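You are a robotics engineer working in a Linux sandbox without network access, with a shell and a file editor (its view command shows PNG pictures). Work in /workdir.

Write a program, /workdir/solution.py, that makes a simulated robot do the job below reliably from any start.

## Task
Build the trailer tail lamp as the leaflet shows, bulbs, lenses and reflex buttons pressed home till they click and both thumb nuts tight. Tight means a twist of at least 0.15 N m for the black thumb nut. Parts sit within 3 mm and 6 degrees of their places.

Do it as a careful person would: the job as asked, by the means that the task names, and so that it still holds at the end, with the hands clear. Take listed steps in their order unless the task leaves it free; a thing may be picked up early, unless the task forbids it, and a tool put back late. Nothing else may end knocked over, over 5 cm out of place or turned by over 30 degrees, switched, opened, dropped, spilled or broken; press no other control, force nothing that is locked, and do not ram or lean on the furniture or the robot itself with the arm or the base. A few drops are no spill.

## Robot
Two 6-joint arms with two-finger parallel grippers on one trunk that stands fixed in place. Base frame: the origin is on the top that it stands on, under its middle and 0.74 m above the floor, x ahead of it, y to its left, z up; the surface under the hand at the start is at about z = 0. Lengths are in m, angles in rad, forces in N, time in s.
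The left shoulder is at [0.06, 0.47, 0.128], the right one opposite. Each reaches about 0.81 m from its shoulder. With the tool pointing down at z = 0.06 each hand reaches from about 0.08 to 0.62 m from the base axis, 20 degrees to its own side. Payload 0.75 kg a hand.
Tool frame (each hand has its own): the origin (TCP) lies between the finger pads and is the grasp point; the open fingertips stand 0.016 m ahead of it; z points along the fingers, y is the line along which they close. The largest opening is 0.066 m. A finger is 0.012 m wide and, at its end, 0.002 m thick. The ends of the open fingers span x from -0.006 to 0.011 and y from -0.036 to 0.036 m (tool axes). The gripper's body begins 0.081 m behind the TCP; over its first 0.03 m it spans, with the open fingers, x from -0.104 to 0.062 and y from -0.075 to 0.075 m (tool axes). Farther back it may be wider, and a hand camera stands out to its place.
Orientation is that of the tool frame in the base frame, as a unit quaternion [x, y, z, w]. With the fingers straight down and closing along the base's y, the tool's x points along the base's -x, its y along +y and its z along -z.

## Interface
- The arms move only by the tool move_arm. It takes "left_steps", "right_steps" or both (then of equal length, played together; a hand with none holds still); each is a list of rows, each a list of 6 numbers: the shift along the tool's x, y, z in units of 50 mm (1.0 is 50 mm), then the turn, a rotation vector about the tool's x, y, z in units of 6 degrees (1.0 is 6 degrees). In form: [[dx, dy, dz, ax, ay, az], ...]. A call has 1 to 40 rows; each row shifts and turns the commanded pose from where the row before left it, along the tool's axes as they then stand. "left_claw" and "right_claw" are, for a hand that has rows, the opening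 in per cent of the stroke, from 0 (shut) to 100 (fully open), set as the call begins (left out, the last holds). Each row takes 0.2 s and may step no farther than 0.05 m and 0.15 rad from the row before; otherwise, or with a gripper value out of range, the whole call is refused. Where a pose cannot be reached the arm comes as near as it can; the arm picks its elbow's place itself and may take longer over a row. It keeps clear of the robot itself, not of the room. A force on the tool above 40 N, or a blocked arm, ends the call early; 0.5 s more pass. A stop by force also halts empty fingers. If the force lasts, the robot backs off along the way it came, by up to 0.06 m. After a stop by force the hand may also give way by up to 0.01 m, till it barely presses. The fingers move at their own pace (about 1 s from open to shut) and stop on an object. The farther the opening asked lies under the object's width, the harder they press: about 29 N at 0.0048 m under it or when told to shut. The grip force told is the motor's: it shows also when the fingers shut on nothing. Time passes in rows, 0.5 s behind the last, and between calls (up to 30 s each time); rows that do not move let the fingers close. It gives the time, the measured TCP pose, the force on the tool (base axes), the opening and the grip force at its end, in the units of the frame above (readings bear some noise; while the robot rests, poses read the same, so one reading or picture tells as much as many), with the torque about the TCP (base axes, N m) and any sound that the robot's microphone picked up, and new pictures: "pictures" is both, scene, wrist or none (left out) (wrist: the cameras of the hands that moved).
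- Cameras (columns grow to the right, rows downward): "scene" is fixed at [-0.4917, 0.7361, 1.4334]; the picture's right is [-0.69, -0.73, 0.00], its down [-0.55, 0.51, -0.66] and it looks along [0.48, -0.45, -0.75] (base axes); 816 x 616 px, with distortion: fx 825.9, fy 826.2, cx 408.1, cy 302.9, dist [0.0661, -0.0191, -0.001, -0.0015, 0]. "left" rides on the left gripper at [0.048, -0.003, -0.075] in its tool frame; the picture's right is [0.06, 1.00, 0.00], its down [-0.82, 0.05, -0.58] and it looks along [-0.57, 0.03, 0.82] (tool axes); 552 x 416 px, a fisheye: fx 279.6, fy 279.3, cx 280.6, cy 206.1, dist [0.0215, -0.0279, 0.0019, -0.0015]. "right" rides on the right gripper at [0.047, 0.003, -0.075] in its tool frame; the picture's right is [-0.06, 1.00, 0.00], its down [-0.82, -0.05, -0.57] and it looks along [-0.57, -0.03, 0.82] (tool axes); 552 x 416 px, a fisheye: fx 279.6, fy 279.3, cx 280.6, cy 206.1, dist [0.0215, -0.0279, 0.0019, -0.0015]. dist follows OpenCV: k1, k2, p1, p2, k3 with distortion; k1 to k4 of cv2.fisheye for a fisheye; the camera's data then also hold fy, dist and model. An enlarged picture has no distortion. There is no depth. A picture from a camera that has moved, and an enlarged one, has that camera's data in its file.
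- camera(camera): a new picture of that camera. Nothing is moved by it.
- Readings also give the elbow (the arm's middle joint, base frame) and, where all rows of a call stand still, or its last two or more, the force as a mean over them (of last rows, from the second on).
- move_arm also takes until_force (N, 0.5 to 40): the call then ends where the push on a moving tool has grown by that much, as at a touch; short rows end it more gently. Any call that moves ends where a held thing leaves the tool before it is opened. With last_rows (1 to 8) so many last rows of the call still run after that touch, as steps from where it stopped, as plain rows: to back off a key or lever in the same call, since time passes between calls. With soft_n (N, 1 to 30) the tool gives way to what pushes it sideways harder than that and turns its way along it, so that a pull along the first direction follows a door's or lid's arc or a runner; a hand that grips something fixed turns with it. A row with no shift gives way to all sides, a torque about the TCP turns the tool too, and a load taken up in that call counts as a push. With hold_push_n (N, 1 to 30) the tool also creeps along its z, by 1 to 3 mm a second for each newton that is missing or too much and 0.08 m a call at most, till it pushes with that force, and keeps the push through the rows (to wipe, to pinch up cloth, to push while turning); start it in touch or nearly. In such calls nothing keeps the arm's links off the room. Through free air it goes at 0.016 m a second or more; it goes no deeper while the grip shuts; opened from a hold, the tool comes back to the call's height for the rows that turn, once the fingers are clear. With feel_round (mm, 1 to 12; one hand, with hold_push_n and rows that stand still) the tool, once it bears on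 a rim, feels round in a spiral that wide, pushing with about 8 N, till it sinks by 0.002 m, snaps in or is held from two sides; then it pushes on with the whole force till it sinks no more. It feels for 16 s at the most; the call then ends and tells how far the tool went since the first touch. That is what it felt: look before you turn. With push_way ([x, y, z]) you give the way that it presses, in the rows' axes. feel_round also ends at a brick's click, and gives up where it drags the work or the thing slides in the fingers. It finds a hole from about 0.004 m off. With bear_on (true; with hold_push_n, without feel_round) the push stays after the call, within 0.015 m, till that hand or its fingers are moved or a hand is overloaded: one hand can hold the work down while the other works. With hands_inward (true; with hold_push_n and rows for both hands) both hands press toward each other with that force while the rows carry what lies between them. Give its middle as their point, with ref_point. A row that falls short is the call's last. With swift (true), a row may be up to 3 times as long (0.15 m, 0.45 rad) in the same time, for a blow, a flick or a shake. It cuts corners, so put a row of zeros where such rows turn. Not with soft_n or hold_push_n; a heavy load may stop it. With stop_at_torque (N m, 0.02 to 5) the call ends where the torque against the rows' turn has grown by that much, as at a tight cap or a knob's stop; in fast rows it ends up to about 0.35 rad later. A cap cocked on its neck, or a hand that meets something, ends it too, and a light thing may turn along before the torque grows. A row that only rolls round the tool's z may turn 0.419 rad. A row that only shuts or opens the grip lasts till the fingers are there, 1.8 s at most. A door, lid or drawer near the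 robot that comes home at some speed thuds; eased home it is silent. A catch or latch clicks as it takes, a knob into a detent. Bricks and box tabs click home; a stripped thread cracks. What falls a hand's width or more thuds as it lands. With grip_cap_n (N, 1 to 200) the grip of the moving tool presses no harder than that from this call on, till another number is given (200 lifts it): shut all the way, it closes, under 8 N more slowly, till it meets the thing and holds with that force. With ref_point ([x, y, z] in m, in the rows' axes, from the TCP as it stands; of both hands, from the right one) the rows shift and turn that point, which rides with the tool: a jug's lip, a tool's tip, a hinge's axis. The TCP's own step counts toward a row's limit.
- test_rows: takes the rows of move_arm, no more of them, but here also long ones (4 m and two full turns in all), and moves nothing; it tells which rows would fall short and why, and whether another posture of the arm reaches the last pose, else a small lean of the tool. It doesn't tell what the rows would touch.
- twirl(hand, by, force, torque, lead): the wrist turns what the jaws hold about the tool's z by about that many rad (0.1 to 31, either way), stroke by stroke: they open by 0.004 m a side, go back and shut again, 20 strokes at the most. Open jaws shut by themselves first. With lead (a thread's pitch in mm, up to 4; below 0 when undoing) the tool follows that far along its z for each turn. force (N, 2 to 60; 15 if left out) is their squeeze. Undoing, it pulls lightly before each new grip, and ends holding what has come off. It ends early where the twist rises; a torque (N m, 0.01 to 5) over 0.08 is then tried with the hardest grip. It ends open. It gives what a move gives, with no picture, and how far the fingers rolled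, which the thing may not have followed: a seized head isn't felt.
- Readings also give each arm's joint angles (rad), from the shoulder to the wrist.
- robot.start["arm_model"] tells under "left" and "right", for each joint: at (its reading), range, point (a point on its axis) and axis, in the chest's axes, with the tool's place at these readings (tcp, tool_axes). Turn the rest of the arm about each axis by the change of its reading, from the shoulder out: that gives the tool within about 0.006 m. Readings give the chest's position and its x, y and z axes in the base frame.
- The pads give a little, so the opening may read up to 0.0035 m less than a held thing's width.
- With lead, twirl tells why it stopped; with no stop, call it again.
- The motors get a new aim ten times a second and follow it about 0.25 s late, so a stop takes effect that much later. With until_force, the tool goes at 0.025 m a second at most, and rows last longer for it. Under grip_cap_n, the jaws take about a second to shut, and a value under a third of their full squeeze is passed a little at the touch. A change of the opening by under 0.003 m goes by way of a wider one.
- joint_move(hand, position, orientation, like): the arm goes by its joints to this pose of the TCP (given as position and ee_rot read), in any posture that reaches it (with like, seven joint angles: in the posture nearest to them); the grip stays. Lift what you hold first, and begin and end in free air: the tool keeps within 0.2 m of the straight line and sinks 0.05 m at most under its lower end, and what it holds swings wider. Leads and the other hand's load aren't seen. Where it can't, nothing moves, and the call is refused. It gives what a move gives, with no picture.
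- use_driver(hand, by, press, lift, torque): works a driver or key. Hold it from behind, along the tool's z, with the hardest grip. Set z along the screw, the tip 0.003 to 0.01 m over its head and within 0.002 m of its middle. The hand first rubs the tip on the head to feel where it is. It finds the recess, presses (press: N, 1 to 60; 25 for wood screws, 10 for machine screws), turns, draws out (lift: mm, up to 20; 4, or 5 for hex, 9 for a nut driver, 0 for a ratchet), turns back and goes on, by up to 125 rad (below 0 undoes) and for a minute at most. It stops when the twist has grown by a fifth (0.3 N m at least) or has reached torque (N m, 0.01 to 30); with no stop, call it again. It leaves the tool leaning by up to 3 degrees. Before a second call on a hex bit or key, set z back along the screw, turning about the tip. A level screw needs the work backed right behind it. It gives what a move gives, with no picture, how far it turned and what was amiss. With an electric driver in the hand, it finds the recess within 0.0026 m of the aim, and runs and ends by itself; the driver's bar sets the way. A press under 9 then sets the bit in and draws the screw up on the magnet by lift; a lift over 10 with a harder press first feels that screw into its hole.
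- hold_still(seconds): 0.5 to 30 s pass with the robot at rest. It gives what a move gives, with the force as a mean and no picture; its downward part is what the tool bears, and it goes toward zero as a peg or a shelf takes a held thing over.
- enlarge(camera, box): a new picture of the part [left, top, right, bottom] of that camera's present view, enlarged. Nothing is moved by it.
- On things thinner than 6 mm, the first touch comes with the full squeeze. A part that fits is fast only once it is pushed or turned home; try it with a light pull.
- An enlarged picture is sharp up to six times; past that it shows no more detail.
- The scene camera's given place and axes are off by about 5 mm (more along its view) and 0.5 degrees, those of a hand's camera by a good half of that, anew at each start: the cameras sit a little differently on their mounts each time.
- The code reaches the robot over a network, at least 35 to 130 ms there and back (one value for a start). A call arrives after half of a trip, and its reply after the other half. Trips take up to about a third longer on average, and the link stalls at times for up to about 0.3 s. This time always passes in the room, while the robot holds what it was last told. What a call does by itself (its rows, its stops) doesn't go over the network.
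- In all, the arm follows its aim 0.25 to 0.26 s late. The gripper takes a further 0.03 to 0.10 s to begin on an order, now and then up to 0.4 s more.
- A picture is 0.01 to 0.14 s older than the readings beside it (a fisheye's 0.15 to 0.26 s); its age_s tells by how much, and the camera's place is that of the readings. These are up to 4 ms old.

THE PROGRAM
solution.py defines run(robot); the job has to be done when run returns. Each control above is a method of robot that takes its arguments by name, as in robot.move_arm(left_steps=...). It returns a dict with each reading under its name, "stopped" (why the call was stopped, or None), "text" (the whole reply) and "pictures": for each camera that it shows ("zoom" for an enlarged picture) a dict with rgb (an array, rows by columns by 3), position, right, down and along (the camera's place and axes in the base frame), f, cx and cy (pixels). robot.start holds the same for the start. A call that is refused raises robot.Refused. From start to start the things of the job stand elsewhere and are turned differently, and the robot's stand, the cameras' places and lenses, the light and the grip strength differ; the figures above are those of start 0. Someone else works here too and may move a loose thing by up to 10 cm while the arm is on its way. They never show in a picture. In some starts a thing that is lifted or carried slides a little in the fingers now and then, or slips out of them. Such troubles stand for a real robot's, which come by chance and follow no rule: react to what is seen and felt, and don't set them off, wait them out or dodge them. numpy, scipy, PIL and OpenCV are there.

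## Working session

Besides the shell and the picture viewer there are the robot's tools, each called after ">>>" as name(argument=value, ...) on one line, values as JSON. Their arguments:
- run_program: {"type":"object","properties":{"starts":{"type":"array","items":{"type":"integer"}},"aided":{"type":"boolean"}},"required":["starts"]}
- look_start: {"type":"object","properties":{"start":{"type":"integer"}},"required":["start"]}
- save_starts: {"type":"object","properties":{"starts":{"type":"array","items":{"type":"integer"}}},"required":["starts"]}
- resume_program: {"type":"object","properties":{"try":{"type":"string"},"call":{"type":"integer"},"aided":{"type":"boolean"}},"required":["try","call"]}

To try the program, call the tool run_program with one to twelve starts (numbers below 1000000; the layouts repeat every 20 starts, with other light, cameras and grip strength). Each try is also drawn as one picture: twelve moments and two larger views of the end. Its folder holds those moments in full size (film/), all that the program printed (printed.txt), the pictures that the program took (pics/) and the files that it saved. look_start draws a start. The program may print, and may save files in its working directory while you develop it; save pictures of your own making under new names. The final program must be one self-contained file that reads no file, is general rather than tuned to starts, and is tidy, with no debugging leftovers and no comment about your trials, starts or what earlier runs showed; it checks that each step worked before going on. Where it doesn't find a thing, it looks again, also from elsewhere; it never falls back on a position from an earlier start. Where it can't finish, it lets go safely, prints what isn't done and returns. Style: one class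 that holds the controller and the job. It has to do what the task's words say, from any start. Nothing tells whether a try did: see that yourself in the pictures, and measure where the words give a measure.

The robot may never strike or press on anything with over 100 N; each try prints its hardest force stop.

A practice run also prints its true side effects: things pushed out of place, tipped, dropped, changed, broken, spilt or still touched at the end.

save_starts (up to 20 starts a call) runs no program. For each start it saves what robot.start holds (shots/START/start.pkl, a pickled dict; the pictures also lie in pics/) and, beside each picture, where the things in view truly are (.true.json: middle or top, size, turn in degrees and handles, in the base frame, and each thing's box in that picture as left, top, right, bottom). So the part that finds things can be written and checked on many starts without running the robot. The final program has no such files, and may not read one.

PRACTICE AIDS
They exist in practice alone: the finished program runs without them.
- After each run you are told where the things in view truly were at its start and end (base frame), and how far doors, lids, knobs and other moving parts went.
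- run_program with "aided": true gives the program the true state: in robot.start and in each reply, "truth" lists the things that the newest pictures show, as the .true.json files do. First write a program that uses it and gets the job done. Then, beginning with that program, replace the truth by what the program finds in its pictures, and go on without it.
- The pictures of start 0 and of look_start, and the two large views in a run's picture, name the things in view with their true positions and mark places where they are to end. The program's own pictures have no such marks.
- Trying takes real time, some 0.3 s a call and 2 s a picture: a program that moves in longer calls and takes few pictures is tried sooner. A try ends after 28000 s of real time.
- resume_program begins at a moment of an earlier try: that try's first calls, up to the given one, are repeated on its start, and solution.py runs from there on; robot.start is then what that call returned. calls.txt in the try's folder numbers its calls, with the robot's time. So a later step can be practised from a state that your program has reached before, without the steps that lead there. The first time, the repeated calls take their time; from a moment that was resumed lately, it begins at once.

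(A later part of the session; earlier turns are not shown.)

```bash
cd /workdir; cat src/40_eyes.py
```

```text
    # ------------------------------------------------------------------ pictures

    def told_camera(self, picture):
        axes = np.array([picture["right"], picture["down"], picture["along"]]).T
        return self.pose(Rotation.from_matrix(axes).as_matrix(), picture["position"])

    @staticmethod
    def project(view, points, camera=None):
        camera = view.camera if camera is None else camera
        x, y, z = np.moveaxis((np.asarray(points) - camera[:3, 3]) @ camera[:3, :3], -1, 0)
        if view.dist is None:
            scale = 1.0 / np.maximum(z, 1e-4)
        else:
            radius = np.hypot(x, y) + 1e-12
            angle = np.minimum(np.arctan2(radius, z), 1.4)
            scale = angle * np.polyval(np.r_[view.dist[::-1], 1.0], angle ** 2) / radius
        return np.stack([x * scale, y * scale], -1) * view.focus + view.middle

    def rays(self, view, pixels):
        """The directions, in the camera's frame, in which these pixels look."""
        flat = (np.asarray(pixels) - view.middle) / view.focus
        if view.dist is None:
            return self.unit(np.concatenate([flat, np.ones_like(flat[..., :1])], -1))
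        angles = np.linspace(0.0, 1.4, 200)
        radii = angles * np.polyval(np.r_[view.dist[::-1], 1.0], angles ** 2)
        angle = np.interp(np.linalg.norm(flat, axis=-1), radii, angles)[..., None]
        return np.concatenate([self.unit(flat) * np.sin(angle), np.cos(angle)], -1)

    @staticmethod
    def sample(image, pixels):
        shape = pixels.shape[:-1]
        flat = np.clip(pixels, -9.0, 2000.0).astype(np.float32).reshape(shape[0], -1, 2)
        return cv2.remap(image, flat, None, cv2.INTER_LINEAR).reshape(shape + image.shape[2:])

    def view_of(self, arm, picture):
        view = Record(
            arm=arm, rgb=picture["rgb"], focus=np.array([picture["f"], picture.get("fy", picture["f"])]),
            middle=np.array([picture["cx"], picture["cy"]]), opening=self.opening(arm),
            dist=np.array(picture["dist"]) if picture.get("model") == "fisheye" else None)
        q = self.invert(arm, self.told_camera(picture) @ np.linalg.inv(arm.mount), arm.q)
        view.q = arm.q if q is None else q
        view.camera = self.tool_at(arm, view.q) @ self.mount_of(arm)
        self.mask_fingers(view)
        self.develop(view)
        return view

    def look(self, arm, at=None, radius=0.035):
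        """A new picture: the whole view, or enlarged round a point of the work frame."""
        if at is None:
            view = self.view_of(arm, self.call("camera", camera=arm.name)["pictures"][arm.name])
            arm.lens = view
            return view
        camera = self.tool_at(arm) @ self.mount_of(arm)
        size = np.array(arm.lens.rgb.shape[1::-1])
        half = np.clip(arm.lens.focus[0] * radius / np.linalg.norm(at - camera[:3, 3]), 40.0, 170.0)
        middle = np.clip(self.project(arm.lens, at, camera), half, size - half)
        box = [int(value) for value in np.r_[middle - half, middle + half]]
        return self.view_of(arm, self.call("enlarge", camera=arm.name, box=box)["pictures"]["zoom"])

    def look_at(self, arm, thing, radius):
        return self.look(arm) if thing.kind == "bezel" else self.look(arm, self.middle_of(thing), radius)

    def finger_edges(self, opening, side):
        """One finger's outline in the tool frame: inner edge, tip, outer edge."""
        corners = np.array([(-24.1, 6.3, -50.0), (-1.7, 0.0, 16.0), (8.5, 0.0, 16.0),
                            (8.5, 1.6, 16.0), (15.8, 17.5, -20.0)]) / 1000.0
        return (corners + (0.0, opening / 2, 0.0)) * (1, side, 1)

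    def mask_fingers(self, view):
        """Adds the masks of what the lens shows well, and of what the fingers leave free of that."""
        height, width = view.rgb.shape[:2]
        grid = np.stack(np.meshgrid(np.arange(0.5, width, 2), np.arange(0.5, height, 2)), -1)
        mount, rays = self.mount_of(view.arm), self.rays(view, grid)
        inside = rays[..., 2] > (0.56 if view.dist is not None else 0.0)
        rays, free = rays @ mount[:3, :3].T, inside.copy()
        for side in (1, -1):
            corners = self.finger_edges(view.opening, side) - mount[:3, 3]
            beyond = [side * rays @ self.unit(np.cross(corners[i + 1], corners[i])) < 0.012 for i in (0, 1, 3)]
            free &= ~(beyond[0] & ((beyond[1] & beyond[2]) | (rays[..., 0] < -0.64 * rays[..., 2])))
        free &= rays[..., 2] > 0.25
        view.free, view.inside = (cv2.resize(mask.astype(np.float32), (width, height)) for mask in (free, inside))

    def develop(self, view):
        """Adds the picture with its colours evened by those of the board or the mat."""
        pixels = view.rgb[::2, ::2][view.free[::2, ::2] > 0.5].astype(np.float32) + 1.0
        red, green, blue = pixels.T
        wood = (red > green * 1.04) & (red < green * 1.35) & (blue < green * 0.9) & (blue > green * 0.55)
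        mat = (green > red * 1.15) & (green > blue * 1.04) & (green > 40)

        def usual(ground):
            return np.median(ground[ground[:, 1] >= np.percentile(ground[:, 1], 40)], axis=0)
        if wood.sum() > max(0.15 * mat.sum(), 0.02 * len(pixels)):
            view.arm.gain = COLOURS["wood"] / usual(pixels[wood])
            if mat.mean() > 0.2 and view.dist is not None:
                self.mat_colours.append(view.arm.gain * usual(pixels[mat]))
        elif mat.mean() > 0.02:
            view.arm.gain = np.median(self.mat_colours, axis=0) / usual(pixels[mat])
        view.image = cv2.GaussianBlur((view.rgb * view.arm.gain).astype(np.float32), (0, 0), 0.7)

    def blank_out(self, view, things):
        """Takes what these things cover out of the view's free part."""
        covered = np.zeros(view.free.shape, np.uint8)
        for cloud in (cloud for thing in things for cloud in self.solids(thing)):
            cloud = cloud + 0.002 * self.unit(cloud - cloud.mean(axis=0))
            if ((cloud - view.camera[:3, 3]) @ view.camera[:3, 2]).min() > 0.01:
                cv2.fillConvexPoly(covered, cv2.convexHull(np.round(self.project(view, cloud)).astype(np.int32)), 1)
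        view.free = view.free * (1 - covered)

    # ------------------------------------------------------------------ fitting outlines

    def profiles(self, view, points, tangents, reach):
        """Pixels on lines across an outline, the lines' directions and the steps along them."""
        pixels = self.project(view, points)
        along = self.unit(self.project(view, points + 1e-4 * tangents) - pixels)
        across = along[:, ::-1] * (-1, 1)
        step = max(0.5, reach / 14)
        offsets = np.arange(-int(reach / step) - 4, int(reach / step) + 5) * step
        lines = pixels[:, None] + offsets[:, None] * across[:, None]
        strips = [self.sample(view.image, lines + k * along[:, None]) for k in (-1.0, 0.0, 1.0)]
        colours, span = sum(strips) / 3, max(1, round(1 / step))
        slopes = np.zeros_like(colours)
        slopes[:, span:-span] = colours[:, 2 * span:] - colours[:, :-2 * span]
        return Record(pixels=pixels, across=across, offsets=offsets, step=step, lines=lines,
                      colours=colours, slopes=slopes, askew=(strips[2] - strips[0]) * span * step)

    @staticmethod
    def response(profiles, contrasts):
        """The strength of the colour steps along each line: of the expected ones, or of any."""
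        if contrasts is None:
            across, along = (np.linalg.norm(slopes / np.sqrt(profiles.colours / 160 + 0.1), axis=2)
                             for slopes in (profiles.slopes, profiles.askew))
            return np.maximum(across - 1.5 * along, 0.0)
        along = np.maximum(np.einsum("ndc,nc->nd", profiles.slopes, contrasts), 0.0)
        return along ** 2 / (np.linalg.norm(profiles.slopes, axis=2) + 1e-6)

    @staticmethod
    def peaks(profiles, response, valid):
        """The offsets and strengths of the three strongest edges on each line."""
        tops = np.zeros_like(response)
        tops[:, 1:-1] = response[:, 1:-1] * ((response[:, 1:-1] >= response[:, :-2]) & valid[:, :-2]
                                             & (response[:, 1:-1] > response[:, 2:]) & valid[:, 2:])
        tops[:, :3] = tops[:, -3:] = 0.0
        rows = np.arange(len(tops))[:, None]
        best = np.clip(np.argsort(-tops, axis=1)[:, :3], 1, tops.shape[1] - 2)
        a, b, c = response[rows, best - 1], response[rows, best], response[rows, best + 1]
        fine = np.clip(0.5 * (a - c) / np.minimum(a - 2 * b + c, -1e-6), -0.5, 0.5)
        return profiles.offsets[best] + profiles.step * fine, tops[rows, best]

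    @staticmethod
    def match(offsets, strengths, expected, width):
        """Each line's likely edge near the expected offset, and the belief in it."""
        weights = (np.minimum(strengths / 8.0, 6.0) ** 2 * (strengths > 4.0)
                   * np.exp(-0.5 * ((offsets - expected[:, None]) / width) ** 2))
        total = weights.sum(axis=1)
        return (weights * offsets).sum(axis=1) / (total + 1e-12), total / (total + 0.5)

    def pixel_slopes(self, view, points, profiles, pivot):
        """How far each point moves across its outline as the points shift, and turn about a pivot."""
        shifts = np.stack([((self.project(view, points + 1e-5 * e) - profiles.pixels) * profiles.across).sum(1)
                           for e in np.eye(3)], 1) / 1e-5
        return np.hstack([shifts, np.cross(points - pivot, shifts)])

    def track(self, view, outline, reaches, doubt, mask):
        """Moves the view's camera till a known outline lies on the picture's edges."""
        first, prior = view.camera, np.linalg.inv(doubt)
        for reach in reaches:
            points, tangents, contrasts = outline(view.camera[:3, 3])
            profiles = self.profiles(view, points, tangents, reach)
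            valid = self.sample(mask, profiles.lines) > 0.99
            seen = valid[:, valid.shape[1] // 2]
            offsets, strengths = self.peaks(profiles, self.response(profiles, contrasts), valid)
            slopes = -self.pixel_slopes(view, points, profiles, view.camera[:3, 3])
            step, moved = np.zeros(6), self.difference(view.camera, first)
            for width in reach * np.array([0.6, 0.4, 0.3, 0.2]):
                edges, beliefs = self.match(offsets, strengths, slopes @ step, width)
                weights = beliefs * seen / (2 * width) ** 2
                information = slopes.T @ (weights[:, None] * slopes)
                step = np.linalg.solve(information + prior, slopes.T @ (weights * edges) - prior @ moved)
            view.camera = self.nudged(view.camera, step)
        count = (beliefs * seen).sum()
        return Record(share=count / max(seen.sum(), 1), count=count, information=information)

    def add_sighting(self, arm, q, camera, information, floor):
        floor = np.repeat(floor, 3)
        values, vectors = np.linalg.eigh(np.outer(floor, floor) * information / 4)
        root = np.sqrt(np.abs(values) / (1 + np.abs(values)))[:, None] * vectors.T / floor
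        arm.sightings.append(Record(q=q, camera=camera, root=root, slope=None))
        self.calibrate(arm)

    def contrast(self, left, right):
        return self.unit(np.subtract(COLOURS[right], COLOURS[left]))

    def housing_outline(self, eye, board=False):
        """The edges of the housing that show from a place, with their colour steps."""
        pieces = []

        def add(points, tangents, inner, outer):
            pieces.append(np.hstack(np.broadcast_arrays(points, tangents, self.contrast(inner, outer))))

        def box(x0, x1, y0, y1, z, inner, outer, spacing, rounding=0.0, sides=range(4)):
            corners = np.array([(x0, y0, z), (x1, y0, z), (x1, y1, z), (x0, y1, z)])
            for side in sides:
                a, b = corners[side], corners[(side + 1) % 4]
                along = self.unit(b - a)
                out = np.array([along[1], -along[0], 0.0])
                points = np.linspace(a, b, int(np.linalg.norm(b - a) / spacing) + 2)[1:-1]
                if rounding:
                    if (eye - a) @ out > 0:
                        continue
                    points = points - rounding * (out + UP)
                    points += rounding * self.unit(np.cross(along, eye - points))
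                add(points, along, inner, outer)

        def ring(middle, radius, inner, outer, far):
            angles = np.arange(24) * np.pi / 12
            out = np.c_[np.cos(angles), np.sin(angles), np.zeros(24)]
            out = out[far * out @ (eye - middle) < -0.002]
            add(middle + radius * out, np.cross(UP, out), inner, outer)

        filled = {thing.slot for thing in self.things}
        for colour, (x, y) in SOCKETS.items():
            box(-0.0297, -0.0181, y - 0.0221, y + 0.0221, APRON[3], colour, "grey", 0.0025)
            if ("bowl", colour) not in filled:
                ring(np.array([x, y, 0.0477]), 0.0103, colour, "black", 1)
                ring(np.array([x, y, 0.0477]), 0.0075, "hole", colour, -1)
        for side, (x, y) in SEATS.items():
            if ("button", side) not in filled:
                ring(np.array([x, y, 0.024]), 0.0101, "black", "grey", 1)
        box(-0.0642, 0.062, -0.1419, 0.1419, APRON[3], "grey", "wood", 0.007, 0.0051, [3])
        box(-0.0642, -0.019, -0.1419, 0.1419, APRON[3], "grey", "wood", 0.004, 0.0051, [0, 2])
        box(-0.0089, 0.0572, -0.1361, 0.1361, 0.0326, "black", "wood", 0.007, 0.0032, [1])
        box(-0.0089, 0.0572, -0.1361, 0.1361, 0.0326, "black", "grey", 0.007, 0.0032, [3])
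        if board:
            box(BOARD[0], BOARD[1], -BOARD[2], BOARD[2], BOARD[3], "wood", "mat", 0.011, 0.001)
        return np.split(np.vstack(pieces), 3, axis=1)

    def bezel_outline(self, eye):
        """The edges of the bezel's upper face; each is given with the way out of the metal."""
        pieces = []

        def arc(y, radius, outward, keep):
            out = self.circle(1.0, 0.0, 2 * int(4 + 700 * radius))
            points = radius * out + (0.0, y, 0.004)
            pieces.append(np.hstack([points, outward * out])[keep(points)])

        for y in (-0.072, 0.0, 0.072):
            arc(y, 0.030, 1, lambda points: np.abs(points[:, 0]) > 0.014)
            arc(y, 0.0248, -1, lambda points: points[:, 2] > 0)
        for side in (1, -1):
            arc(0.12 * side, 0.0125, 1, lambda points: np.abs(points[:, 1]) > 0.12)
            arc(0.12 * side, 0.0036, -1, lambda points: points[:, 2] > 0)
            for y in (0.031, 0.036, 0.041, 0.103, 0.109, 0.115):
                pieces.append([(0.0125 * x, y * side, 0.004, x, 0.0, 0.0) for x in (1, -1)])
        points, out = np.split(np.vstack(pieces), 2, axis=1)
        wall = ((self.unit(eye - points) * out).sum(axis=1) > 0.15) & (np.abs(points[:, 1]) < 0.11)
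        return np.vstack([points, points[wall] - 0.004 * UP]), np.cross(UP, np.vstack([out, out[wall]])), None

    def leaflet_outline(self, eye):
        """The lower edge of the leaflet and the lower ends of its sides."""
        corners = np.array([(0.06 * LEAFLET[2], -LEAFLET[1], 0.06), (0.0, -LEAFLET[1], 0.0),
                            (0.0, LEAFLET[1], 0.0), (0.06 * LEAFLET[2], LEAFLET[1], 0.06)])
        pieces = [np.hstack(np.broadcast_arrays(np.linspace(a, b, count)[1:-1], self.unit(a - b),
                                                self.contrast("white", "mat")))
                  for a, b, count in zip(corners, corners[1:], (12, 50, 12))]
        return np.split(np.vstack(pieces), 3, axis=1)

    def sight_housing(self, view):
        """Measures the view's camera against housing and board, and recalibrates the arm with it."""
        arm, first = view.arm, view.camera
        doubt = self.doubt(arm, view.q)
        widest = 3.0 * view.focus[0] * (np.sqrt(np.diag(doubt)[:3].max()) / first[2, 3]
                                        + np.sqrt(np.diag(doubt)[3:].max()))
        finest = 2.5 if view.dist is not None else 4.0
        reaches = [reach for reach in (30, 30, 20, 12, 8, 5) if finest < reach < 1.5 * widest] + [finest] * 2
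        fit = self.track(view, lambda eye: self.housing_outline(eye, True), reaches, 4 * doubt, view.free)
        good = fit.share > 0.7 and fit.count > 40
        if good:
            self.add_sighting(arm, view.q, view.camera, fit.information, (0.0003, 0.001))
        view.camera = self.tool_at(arm, view.q) @ self.mount_of(arm)
        return good

    def sight_fingers(self, view):
        """Measures how the camera sits on the hand, from a picture of the fully open fingers."""
        def outline(eye):
            pieces = []
            for side in (1, -1):
                corners = self.finger_edges(0.066, side)
                for i, count in ((0, 30), (1, 14), (3, 30)):
                    points = np.linspace(corners[i], corners[i + 1], count + 2)[1:-1]
                    along = self.unit(corners[i + 1] - corners[i])
                    pieces.append(np.hstack(np.broadcast_arrays(points, along, -side * self.unit(np.ones(3)))))
            return np.split(np.vstack(pieces), 3, axis=1)

        arm, camera = view.arm, view.camera
        view.camera = self.mount_of(arm)
        doubt = np.diag([0.004 ** 2] * 3 + [0.003 ** 2] * 3)
        fit = self.track(view, outline, (50, 40, 30, 20, 12, 8, 5, 3, 3), doubt, view.inside)
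        measured, view.camera = view.camera, camera
        if fit.share > 0.85:
            self.add_sighting(arm, None, measured, fit.information, (0.0001, 0.002))
        return fit.share > 0.85

    def from_above(self, view, image, xs, ys, z):
        """An image of the view, drawn as seen from above on a level; rows go with x, columns with y."""
        pixels = self.project(view, np.stack(np.broadcast_arrays(xs[:, None], ys, z), -1))
        return self.sample(image, pixels), self.sample(view.free, pixels)

    def spot_housing(self, view):
        """The housing's likely pose in the frame that the view's camera is given in."""
        cell, best = 0.005, (0.0, None)
        xs, ys = (middle + np.arange(-0.55, 0.6, cell) for middle in view.camera[:2, 3])
        colours, free = self.from_above(view, view.image, xs, ys, 0.02)
        red, green, blue = np.moveaxis(colours + 8.0, -1, 0)
        warm = np.clip(((red - blue) / green - 0.17) / 0.12, -1, 1)
        cold = (warm < 0) * (green < 1.15 * red + 10)
        features = (np.dstack([warm, cold * np.clip((green - 95) / 25, -1, 1)]) * free[..., None]).astype(np.float32)
        grid = np.stack(np.meshgrid(*[np.arange(-36, 37) * cell] * 2, indexing="ij"), -1)
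        for yaw in np.radians(np.arange(-180, 180, 6)):
            x, y = np.moveaxis(grid @ self.turn(yaw * UP)[:2, :2], -1, 0)
            inner = (np.abs(x) < APRON[1]) & (np.abs(y) < APRON[2])
            outer = (np.abs(x) < APRON[1] + 0.03) & (np.abs(y) < APRON[2] + 0.03)
            template = np.dstack([outer - 2.0 * inner, inner * np.sign(BLOCK[0] - x)]).astype(np.float32)
            scores = cv2.matchTemplate(features, template, cv2.TM_CCORR) / np.abs(template).sum()
            _, score, _, (column, row) = cv2.minMaxLoc(scores)
            if score > best[0]:
                best = score, self.pose(self.turn(yaw * UP), (xs[row + 36], ys[column + 36], 0.0))
        return best
```

```bash
cd /workdir; cat src/50_parts.py src/60_world.py
```

```text
    # ------------------------------------------------------------------ the round parts

    @staticmethod
    def circle(radius, height, count):
        angles = (np.arange(count) + 0.5) * 2 * np.pi / count
        return np.c_[radius * np.cos(angles), radius * np.sin(angles), np.full(count, height)]

    def make_shape(self, kind):
        section = np.array([corner[:2] for corner in SECTIONS[kind]]) / 1000.0
        faces = np.roll(section, -1, axis=0) - section
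        solid = np.zeros((600, 300), np.uint8)
        cv2.fillPoly(solid, [np.round(section * 1e4).astype(np.int32) + (0, 50)], 1)
        rings = [corner + share * face for corner, face in zip(section, faces)
                 for share in np.arange(0.0, 1.0, 0.006 / max(face[1], 0.006))]
        return Record(
            section=section, faces=faces, normals=self.unit(faces[:, ::-1] * (1, -1)), outlines={},
            paints=[corner[2] for corner in SECTIONS[kind]], solid=cv2.erode(solid, np.ones((5, 5))),
            middle=UP * section[:, 1].max() / 2, points=np.vstack([self.circle(*ring, 20) for ring in rings]))

    def trace(self, shape, eye):
        """The outline and the painted faces of a shape that show from an eye in its xz plane."""
        def shown(points):
            way = points[:, None] + np.arange(0.001, 0.05, 0.001)[:, None] * self.unit(eye - points)[:, None]
            rows = np.clip(way[..., 2] * 1e4 + 50, 0, 599).astype(int)
            columns = np.clip(np.hypot(way[..., 0], way[..., 1]) * 1e4, 0, 299).astype(int)
            return ~shape.solid[rows, columns].any(axis=1)

        def facing(face, ring):
            out = self.unit(ring * (1, 1, 0)) * shape.normals[face, 0] + UP * shape.normals[face, 1]
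            return (out * self.unit(eye - ring)).sum(axis=1)

        lines, spots, paints = [], [], []
        for k, (corner, face) in enumerate(zip(shape.section, shape.faces)):
            if corner[0] > 0:
                ring = self.circle(*corner, 2 * int(6 + 800 * corner[0]))
                before, after = facing(k - 1, ring) > 0, facing(k, ring) > 0
                drawn = (before ^ after) | (before & (shape.paints[k] != shape.paints[k - 1]))
                lines.append(np.hstack([ring, self.unit(np.cross(UP, ring))])[drawn])
            if face[1] > 0.002:
                slope = shape.normals[k, 1] / shape.normals[k, 0]
                cosine = (corner[0] - slope * (eye[2] - corner[1])) / eye[0]
                for sine in np.sqrt(max(1 - cosine ** 2, 0.0)) * np.array([1, -1]) * (abs(cosine) < 0.97):
                    if sine:
                        ends = np.array([corner, corner + face]) @ [[cosine, sine, 0], [0, 0, 1]]
                        points = np.linspace(*ends, int(face[1] / 0.0025) + 3)[1:-1]
                        lines.append(np.hstack(np.broadcast_arrays(points, self.unit(ends[1] - ends[0]))))
            for share in (0.35, 0.65):
                radius, height = corner + share * face
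                ring = self.circle(radius, height, int(3e5 * radius * np.linalg.norm(face)) + 1)
                spots.append(ring[facing(k, ring) > 0.35])
                paints += [shape.paints[k]] * len(spots[-1])
        lines, spots = np.vstack(lines), np.vstack(spots)
        lines, clear = lines[shown(lines[:, :3])], shown(spots)
        return Record(points=lines[:, :3], tangents=lines[:, 3:], spots=spots[clear], paints=np.array(paints)[clear])

    def outline_of(self, kind, pose, eye):
        """What shows of a thing from a place, in the work frame."""
        shape = self.shapes[kind]
        if kind not in SECTIONS:
            points, tangents, contrasts = shape.outline((eye - pose[:3, 3]) @ pose[:3, :3])
            return Record(points=self.apply(pose, points), tangents=tangents @ pose[:3, :3].T, contrasts=contrasts)
        x, y, z = (eye - pose[:3, 3]) @ pose[:3, :3] - shape.middle
        key = min(max(round(np.arctan2(np.hypot(x, y), z) / 0.035), 1), 89), round(np.log(x * x + y * y + z * z) * 2)
        if key not in shape.outlines:
            way = np.array([np.sin(0.035 * key[0]), 0.0, np.cos(0.035 * key[0])])
            shape.outlines[key] = self.trace(shape, shape.middle + np.exp(key[1] / 4) * way)
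        traced, rotation = shape.outlines[key], (pose[:3, :3] @ self.turn(np.arctan2(y, x) * UP)).T
        return Record(points=traced.points @ rotation + pose[:3, 3], tangents=traced.tangents @ rotation,
                      spots=traced.spots @ rotation + pose[:3, 3], paints=traced.paints, contrasts=None)

    def middle_of(self, thing):
        return self.apply(thing.pose, self.shapes[thing.kind].middle)

    def twin(self, thing, shift):
        return Record(kind=thing.kind, colour=thing.colour, pose=self.shifted(thing.pose, shift))

    @staticmethod
    def tints(colours):
        """How far each colour is red, orange, white and black, from 0 to 1."""
        red, green, blue = np.moveaxis(colours + 6.0, -1, 0)

        def over(value, low, high):
            return np.clip((value - low) / (high - low), 0.0, 1.0)
        spread = np.maximum(np.abs(red - blue), np.abs(red - green)) / green
        redness = over(red / green, 1.35, 1.7)
        yellowness = over((green - blue) / (np.abs(red - blue) + 1.0), 0.15, 0.3)
        return {"red": redness * (1 - yellowness),
                "orange": over(red / blue, 2.0, 2.6) * over(red / green, 1.2, 1.35) * yellowness,
                "white": over(green, 105, 135) * over(spread, 0.26, 0.16) * over(green / red, 1.17, 1.1),
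                "black": over(green, 85, 65) * over(spread, 0.33, 0.2) * over(green / red, 1.3, 1.2)}

    @staticmethod
    def prior(shifts, turns, axes=np.eye(3)):
        """The inverse covariance of a pose that is unsure by so much along and about these axes."""
        both = np.kron(np.eye(2), axes)
        return both @ np.diag(np.r_[shifts, turns] ** -2.0) @ both.T

    def fit(self, thing, views, widths, prior):
        """Moves a part till its outline lies on the edges in these views, and scores it.

        The widths (m) say how far to look in each round. The prior is the inverse covariance of the
        shift of its middle and of its turn. Each view may slip a little against the others.
        """
        shape, first = self.shapes[thing.kind], None
        count = 6 + 2 * len(views)
        stiffness, moved = np.eye(count) / (0.0005 if len(views) > 1 else 1e-6) ** 2, np.zeros(count)
        stiffness[:6, :6] = prior
        for width in widths:
            middle, rows = self.middle_of(thing), []
            for number, view in enumerate(views):
                eye, slip = view.camera[:3, 3], moved[6 + 2 * number:8 + 2 * number]
                sideways = np.linalg.svd((middle - eye)[None])[2][1:] if first is None else first[number].sideways
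                scale = view.focus[0] / np.linalg.norm(middle - eye)
                outline = self.outline_of(thing.kind, self.shifted(thing.pose, slip @ sideways), eye)
                reach = max(width * scale, 2.0)
                profiles = self.profiles(view, outline.points, outline.tangents, reach)
                valid = self.sample(view.free, profiles.lines) > 0.99
                response = self.response(profiles, outline.contrasts)
                slopes = np.zeros((len(valid), count))
                slopes[:, :6] = self.pixel_slopes(view, outline.points, profiles, middle)
                slopes[:, 6 + 2 * number:8 + 2 * number] = slopes[:, :3] @ sideways.T
                rows.append(Record(peaks=self.peaks(profiles, response, valid), slopes=slopes, reach=reach,
                                   seen=valid[:, valid.shape[1] // 2], sideways=sideways, outline=outline,
                                   across=profiles.across))
            first, step = first or rows, np.zeros(count)
            for narrowing in (0.6, 0.4, 0.3):
                normal, pull = stiffness.copy(), -stiffness @ moved
                for row in rows:
                    edges, row.beliefs = self.match(*row.peaks, row.slopes @ step, narrowing * row.reach)
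                    weights = row.beliefs * row.seen / (1.5 * narrowing * row.reach) ** 2
                    normal += row.slopes.T @ (weights[:, None] * row.slopes)
                    pull += row.slopes.T @ (weights * edges)
                step = np.linalg.solve(normal, pull)
            moved += step
            rotation = self.turn(step[3:6]) @ thing.pose[:3, :3]
            thing.pose = self.pose(rotation, middle + step[:3] - rotation @ shape.middle)
        thing.edges = np.mean([self.edge_share(row, step) for row in rows])
        thing.paint = self.paint_share(thing, views, [row.outline for row in rows]) if thing.kind in SECTIONS else 1.0
        thing.score = thing.edges * min(1.0, 0.3 + thing.paint)
        return thing

    @staticmethod
    def edge_share(row, step):
        """The share of an outline that lies on edges, counting every direction of it alike."""
        offsets, strengths = row.peaks
        close = np.exp(-0.5 * ((offsets - (row.slopes @ step)[:, None]) / (0.4 * row.reach)) ** 2)
        found = (close * strengths ** 2 / (strengths ** 2 + 5.0 ** 2)).max(axis=1)
        angles = np.arctan2(*row.across.T)
        weights = row.seen * np.cos(angles - np.arange(8)[:, None] * np.pi / 8) ** 12
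        shares = (weights @ found + 0.5 * found @ row.seen / max(row.seen.sum(), 1)) / (weights.sum(axis=1) + 0.5)
        return np.sort(shares)[:5].mean() * min(1.0, row.seen.sum() / min(0.4 * len(found), 60))

    def paint_share(self, thing, views, outlines):
        """The share of a part's faces that has the right colour; a mirror has none of its own."""
        shares = []
        for view, outline in zip(views, outlines):
            pixels = self.project(view, outline.spots)[:, None]
            tints, free = self.tints(self.sample(view.image, pixels)[:, 0]), self.sample(view.free, pixels)[:, 0] > 0.99
            if thing.kind == "bowl":
                shares += list(1 - sum(tints.values())[free & (outline.paints != "rim")] / 2)
                continue
            for paint, colour in (("tint", thing.colour), ("black", "black")):
                shares += list(tints[colour][free & (outline.paints == paint)])
        return np.mean(shares) if shares else 0.0

    def edge_fields(self, view, point):
        """The edges round a point, by their direction, in a square picture of a pixel for each mm."""
        way = point - view.camera[:3, 3]
        axes = np.linalg.svd(way[None])[2][1:]
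        steps = (np.arange(240) - 119.0) * 0.0005
        pixels = self.project(view, point + steps[:, None, None] * axes[0] + steps[:, None] * axes[1])
        scale = view.focus[0] / np.linalg.norm(way) / 2000
        image = cv2.GaussianBlur(view.image, (0, 0), 0.4 * scale) if scale > 1.5 else view.image
        tones = 25 * np.sqrt(self.sample(image, pixels) + 16)
        free = cv2.erode((self.sample(view.free, pixels) > 0.99).astype(np.float32), np.ones((5, 5)))
        down, right = (cv2.Sobel(tones, -1, k, 1 - k) / 8 for k in (0, 1))
        twice = ((down + 1j * right) ** 2).sum(axis=2) / min(scale, 1.0)
        strength = np.abs(twice) / (np.abs(twice) + 14.0) * free
        fields = np.stack([strength * (0.5 + 0.5 * np.cos(np.angle(twice) - k * np.pi / 4)) ** 2
                           for k in range(8)], axis=2).astype(np.float32)
        fields = cv2.GaussianBlur(cv2.dilate(fields, np.ones((3, 3))), (0, 0), 1.5)[1::2, 1::2]
        fields += 0.3 * (1 - free[1::2, 1::2, None])
        return Record(fields=fields, axes=axes * 1000, eye=view.camera[:3, 3], way=way)

    def guesses(self, kind, point, patches, spread, levels, count):
        """The poses of a part near a point whose outlines meet the most edges, the upright one first."""
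        shape, steps = self.shapes[kind], np.arange(-spread, spread + 0.001, 0.002)
        shifts = np.array(list(itertools.product(steps, steps, levels)))
        offsets = [np.round(shifts @ patch.axes.T).astype(int) @ (960, 8) for patch in patches]
        found = []
        for tilt in np.radians(np.arange(0, 181, 15)):
            for bearing in np.linspace(0, 2 * np.pi, int(24 * np.sin(tilt)) + 1, endpoint=False):
                rotation = self.turn(tilt * np.array([np.cos(bearing), np.sin(bearing), 0.0]))
                middle = np.r_[point[:2], -((shape.points - shape.middle) @ rotation[2]).min()]
                pose, scores = self.pose(rotation, middle - rotation @ shape.middle), 0.0
                for patch, offset in zip(patches, offsets):
                    outline = self.outline_of(kind, self.shifted(pose, np.mean(levels) * UP), patch.eye)
                    rays = outline.points - patch.eye
                    flat = (rays * (patch.way @ patch.way / (rays @ patch.way))[:, None]
                            - np.mean(levels) * UP) @ patch.axes.T
                    across = (outline.tangents @ patch.axes.T) @ (1j, -1)
                    cells = (np.round(flat).astype(int) + 59) @ (960, 8)
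                    cells += np.round(np.angle(across) * 8 / np.pi).astype(int) % 8
                    scores = scores + patch.fields.take(cells[:, None] + offset, mode="clip").mean(axis=0)
                found.append((scores.max() + 9 * (tilt == 0), self.shifted(pose, shifts[scores.argmax()])))
        return [pose for _, pose in sorted(found, key=lambda guess: -guess[0])[:count]]

    def identify(self, point, views, sorts, spread, count):
        """The best fit near a point among parts of these sorts, each a (kind, colour)."""
        ground = self.height(self.relief([]), point + np.vstack([self.circle(r, 0.0, 12) for r in (0.008, 0.022)]))
        levels = np.arange(ground.min(), min(ground.max(), 0.05) + 0.001, 0.0045)
        levels = levels if len(levels) else np.zeros(1)
        point = np.r_[point[:2], levels.mean() + 0.014]
        patches = [self.edge_fields(view, point) for view in views]
        prior, fits = self.prior((0.008, 0.008, 0.003), [0.25] * 3), []
        for kind, colour in sorts:
            for pose in self.guesses(kind, point, patches, spread, levels, count):
                thing = Record(kind=kind, colour=colour, pose=pose, slot=None)
                fits.append(self.fit(thing, views, WIDTHS, prior))
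        return max(fits, key=lambda thing: thing.score)

    # ------------------------------------------------------------------ maps of the table

    @staticmethod
    def block(x0, x1, y0, y1, top, foot=0.0):
        return np.array(list(itertools.product((x0, x1), (y0, y1), (foot, top))))

    def drum(self, x, y, radius, top, foot=0.0):
        return np.vstack([self.circle(radius, z, 20) for z in (foot, top)]) + (x, y, 0.0)

    def solids(self, thing):
        """A thing as a few clouds of points, each standing for its convex hull."""
        if thing.kind == "housing":
            clouds = [self.block(x0, x1, -half, half, top) for x0, x1, half, top in (APRON, BLOCK)]
            clouds += [self.drum(*place, *size) for place in SOCKETS.values()
                       for size in ((0.021, 0.039), (0.0103, 0.048))]
            clouds += [self.drum(*place, 0.003, 0.055) for place in STUDS.values()]
            clouds += [self.drum(*place, 0.0101, 0.024) for place in SEATS.values()]
        elif thing.kind == "bezel":
            clouds = [self.drum(0.0, y, 0.030, 0.004) for y in (-0.072, 0.0, 0.072)]
            clouds += [self.block(-0.0125, 0.0125, y, y + 0.038, 0.004) for y in np.arange(-0.133, 0.1, 0.038)]
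        else:
            clouds = [self.shapes[thing.kind].points]
        return [self.apply(thing.pose, cloud) for cloud in clouds]

    def relief(self, things, board=BOARD[3]):
        """A map of the heights of the table with its fixtures and these things."""
        clouds = [self.drum(*cup, 0.021) for cup in CUPS]
        clouds += [self.block(-0.147, -0.103, y - 0.005, y + 0.005, 0.021) for y in (-0.036, 0.036)]
        clouds += [self.drum(*self.stand(self.arms[0])[:2, 3], 0.05, 0.3)]
        clouds += [self.drum(*self.shoulder(arm)[:2] - (0.06, 0.0), 0.11, 0.15) for arm in self.arms]
        clouds += [cloud for thing in [self.housing] + things for cloud in self.solids(thing)]
        layers = [(board, self.block(BOARD[0], BOARD[1], -BOARD[2], BOARD[2], 0.0))]
        for cloud in clouds:
            levels = np.arange(cloud[:, 2].max(), cloud[:, 2].min(), -0.006)[:9]
            layers += [(level, cloud[cloud[:, 2] > level - 0.0061]) for level in levels]
        relief = np.zeros(CELLS, np.float32)
        for level, cloud in sorted(layers, key=lambda layer: layer[0]):
            hull = cv2.convexHull(np.round((cloud[:, :2] - CORNER) / CELL).astype(np.int32)[:, ::-1].copy())
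            cv2.fillConvexPoly(relief, hull, float(level))
        x, y, _ = np.moveaxis(self.apply(np.linalg.inv(self.leaflet.pose), self.grid(0.0)), -1, 0)
        return np.maximum(relief, np.clip(x / LEAFLET[2], 0.0, 0.27) * (np.abs(y) < LEAFLET[1] + 0.004), dtype="f")

    @staticmethod
    def grid(height):
        x, y = (corner + CELL * np.arange(count) for corner, count in zip(CORNER, CELLS))
        return np.stack(np.broadcast_arrays(x[:, None], y, height), -1)

    @staticmethod
    def height(relief, points):
        cells = np.clip(np.round((points[..., :2] - CORNER) / CELL).astype(int), 0, np.subtract(CELLS, 1))
        return relief[cells[..., 0], cells[..., 1]]

    @staticmethod
    def widened(relief, margin):
        size = 2 * round(margin / CELL) + 1
        return cv2.dilate(relief, cv2.getStructuringElement(cv2.MORPH_ELLIPSE, (size, size)))

    def clutter(self, things):
        """A map of the heights of all that is known to show edges: things, lettering, the board's rim."""
        board = (self.height(self.relief([]), self.grid(0.0)) > 0.005).astype(np.float32)
        plain = self.relief(things, 0.0)
        rim = (self.widened(board, 0.002) + self.widened(-board, 0.002)) * 0.011
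        x, y, _ = np.moveaxis(self.grid(0.0), -1, 0)
        lettering = 0.011 * (x > -0.188) * (x < -0.168) * (np.abs(y) < 0.05)
        return self.widened(np.maximum(np.maximum(plain, rim), lettering, dtype="f"), 0.002)

    def chart(self, views, clutter):
        """Maps of how red, orange, white, black and rich in edges the table is, beside the clutter."""
        level, sums, total = 0.022, 0.0, 1e-9
        grid = self.grid(level)
        for view in views:
            eye, hidden = view.camera[:3, 3], np.zeros(CELLS, bool)
            for z in np.r_[0.002:0.06:0.004, 0.06:eye[2] - 0.02:0.012]:
                scale = (eye[2] - z) / (eye[2] - level)
                shift = (eye[:2] - CORNER) / CELL * (1 - scale)
                warp = np.array([(scale, 0.0, shift[1]), (0.0, scale, shift[0])])
                hidden |= cv2.warpAffine(clutter, warp, CELLS[::-1], flags=cv2.WARP_INVERSE_MAP) > z
            tones = 25 * np.sqrt(view.image + 16)
            slope = np.sqrt(sum(cv2.Sobel(tones, -1, k, 1 - k) ** 2 for k in (0, 1)).sum(axis=2)) / 8
            layers = np.dstack(list(self.tints(view.image).values()) + [np.clip(slope / 6 - 0.7, 0, 1)])
            pixels = self.project(view, grid)
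            free = self.sample(cv2.erode(view.free, np.ones((5, 5))), pixels) > 0.99
            weight = free * ((eye[2] - level) / np.linalg.norm(grid - eye, axis=2)) ** 8 * np.where(hidden, 0.0, 1.0)
            sums = sums + weight[..., None] * self.sample(cv2.GaussianBlur(layers, (0, 0), 0.8), pixels)
            total = total + weight + 0.2 * free * hidden * ((eye[2] - level) / np.linalg.norm(grid - eye, axis=2)) ** 8
        maps = (sums / (total[..., None] + 0.005)).astype(np.float32)
        return dict(zip(("red", "orange", "white", "black", "edges"), np.moveaxis(maps, -1, 0)))

    def best_views(self, views, point, count):
        """The views that show the surroundings of a point best."""
        def worth(view):
            ring = np.vstack([self.circle(0.02, z, 8) for z in (-0.01, 0.015)]) + point
            way = view.camera[:3, 3] - point
            return self.sample(view.free, self.project(view, ring)[None]).mean() ** 3 * way[2] / (way @ way) ** 1.5
        ranked = sorted(views, key=worth, reverse=True)
        return [view for view in ranked[:count] if worth(view) >= 0.2 * worth(ranked[0])]

    def find_parts(self, views, clutter):
        """Adds the round parts that these views plainly show, and returns the doubtful places."""
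        maps, leads, doubtful = self.chart(views, clutter), [], []
        for name, plan in maps.items():
            plan = maps[name] = cv2.GaussianBlur(plan, (0, 0), 4.5 if name == "edges" else 3.0)
            tops = (plan == self.widened(plan, 0.016)) & (plan > (0.35 if name == "edges" else 0.2))
            tops &= self.within_reach(self.grid(0.0))
            leads += zip(plan[tops] + (name != "edges"), self.grid(0.02)[tops])
        for _, point in sorted(leads, key=lambda lead: -lead[0])[:40]:
            if any(self.covers(thing, point) for thing in self.things) or any(
                    np.linalg.norm(point - other) < 0.008 for other, _ in doubtful):
                continue
            near = point + np.vstack([self.circle(radius, 0.0, 8) for radius in (0.005, 0.018)])
            likely = [(kind, colour) for kind, colour in SORTS
                      if colour is None or self.height(maps[colour], near).max() > 0.04]
            thing = self.identify(point, self.best_views(views, point, 3), likely, 0.014, 4)
            if thing.score < 0.5:
                doubtful.append((point, thing))
            elif not any(self.covers(other, self.middle_of(thing)) for other in self.things):
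                self.things.append(thing)
        return sorted((thing for _, thing in doubtful), key=lambda thing: -thing.score)

    def within_reach(self, points):
        """Whether these points lie on the part of the table that the arms can work on."""
        x, y, _ = np.moveaxis(self.apply(np.linalg.inv(self.stand(self.arms[0])), points), -1, 0)
        distance = np.hypot(x - 0.06, np.abs(y) - 0.47)
        return (x > 0.06) & (np.abs(y) < 0.58) & (points[..., 0] < 0.32) & (distance > 0.15) & (distance < 0.68)

    def covers(self, thing, point):
        return thing.kind in SECTIONS and (np.linalg.norm((point - self.middle_of(thing))[:2])
                                           < self.shapes[thing.kind].section[:, 0].max() + 0.009)

    def find_bezel(self, views):
        """The bezel, wherever these views show it, or None."""
        clutter = self.clutter([thing for thing in self.things if thing.slot and thing.kind == "lens"])
        edges, best = self.chart(views, clutter)["edges"], (0.0, None)
        points = self.bezel_outline(UP)[0]
        for yaw in np.radians(np.arange(-90, 90, 3)):
            rotation, template = self.turn(yaw * UP), np.zeros((141, 141), np.float32)
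            template[tuple((np.round(points @ rotation.T / CELL).astype(int)[:, :2] + 70).T)] = 1.0
            scores = cv2.filter2D(edges, -1, template - cv2.GaussianBlur(template, (0, 0), 3.0))
            _, score, _, (column, row) = cv2.minMaxLoc(scores)
            if score > best[0]:
                best = score, self.pose(rotation, self.grid(0.0)[row, column])
        if best[1] is None:
            return None
        views = self.best_views(views, best[1][:3, 3], 4)
        prior = self.prior([0.01] * 3, [0.1] * 3)
        fits = [self.fit(Record(kind="bezel", colour=None, slot=None, pose=self.shifted(best[1], z * UP)),
                         views, (0.006, 0.004, 0.003, 0.002, 0.001, 0.001), prior) for z in (0.009, 0.021, 0.037)]
        thing = max(fits, key=lambda fit: fit.score)
        return thing if thing.score > 0.5 else None
```

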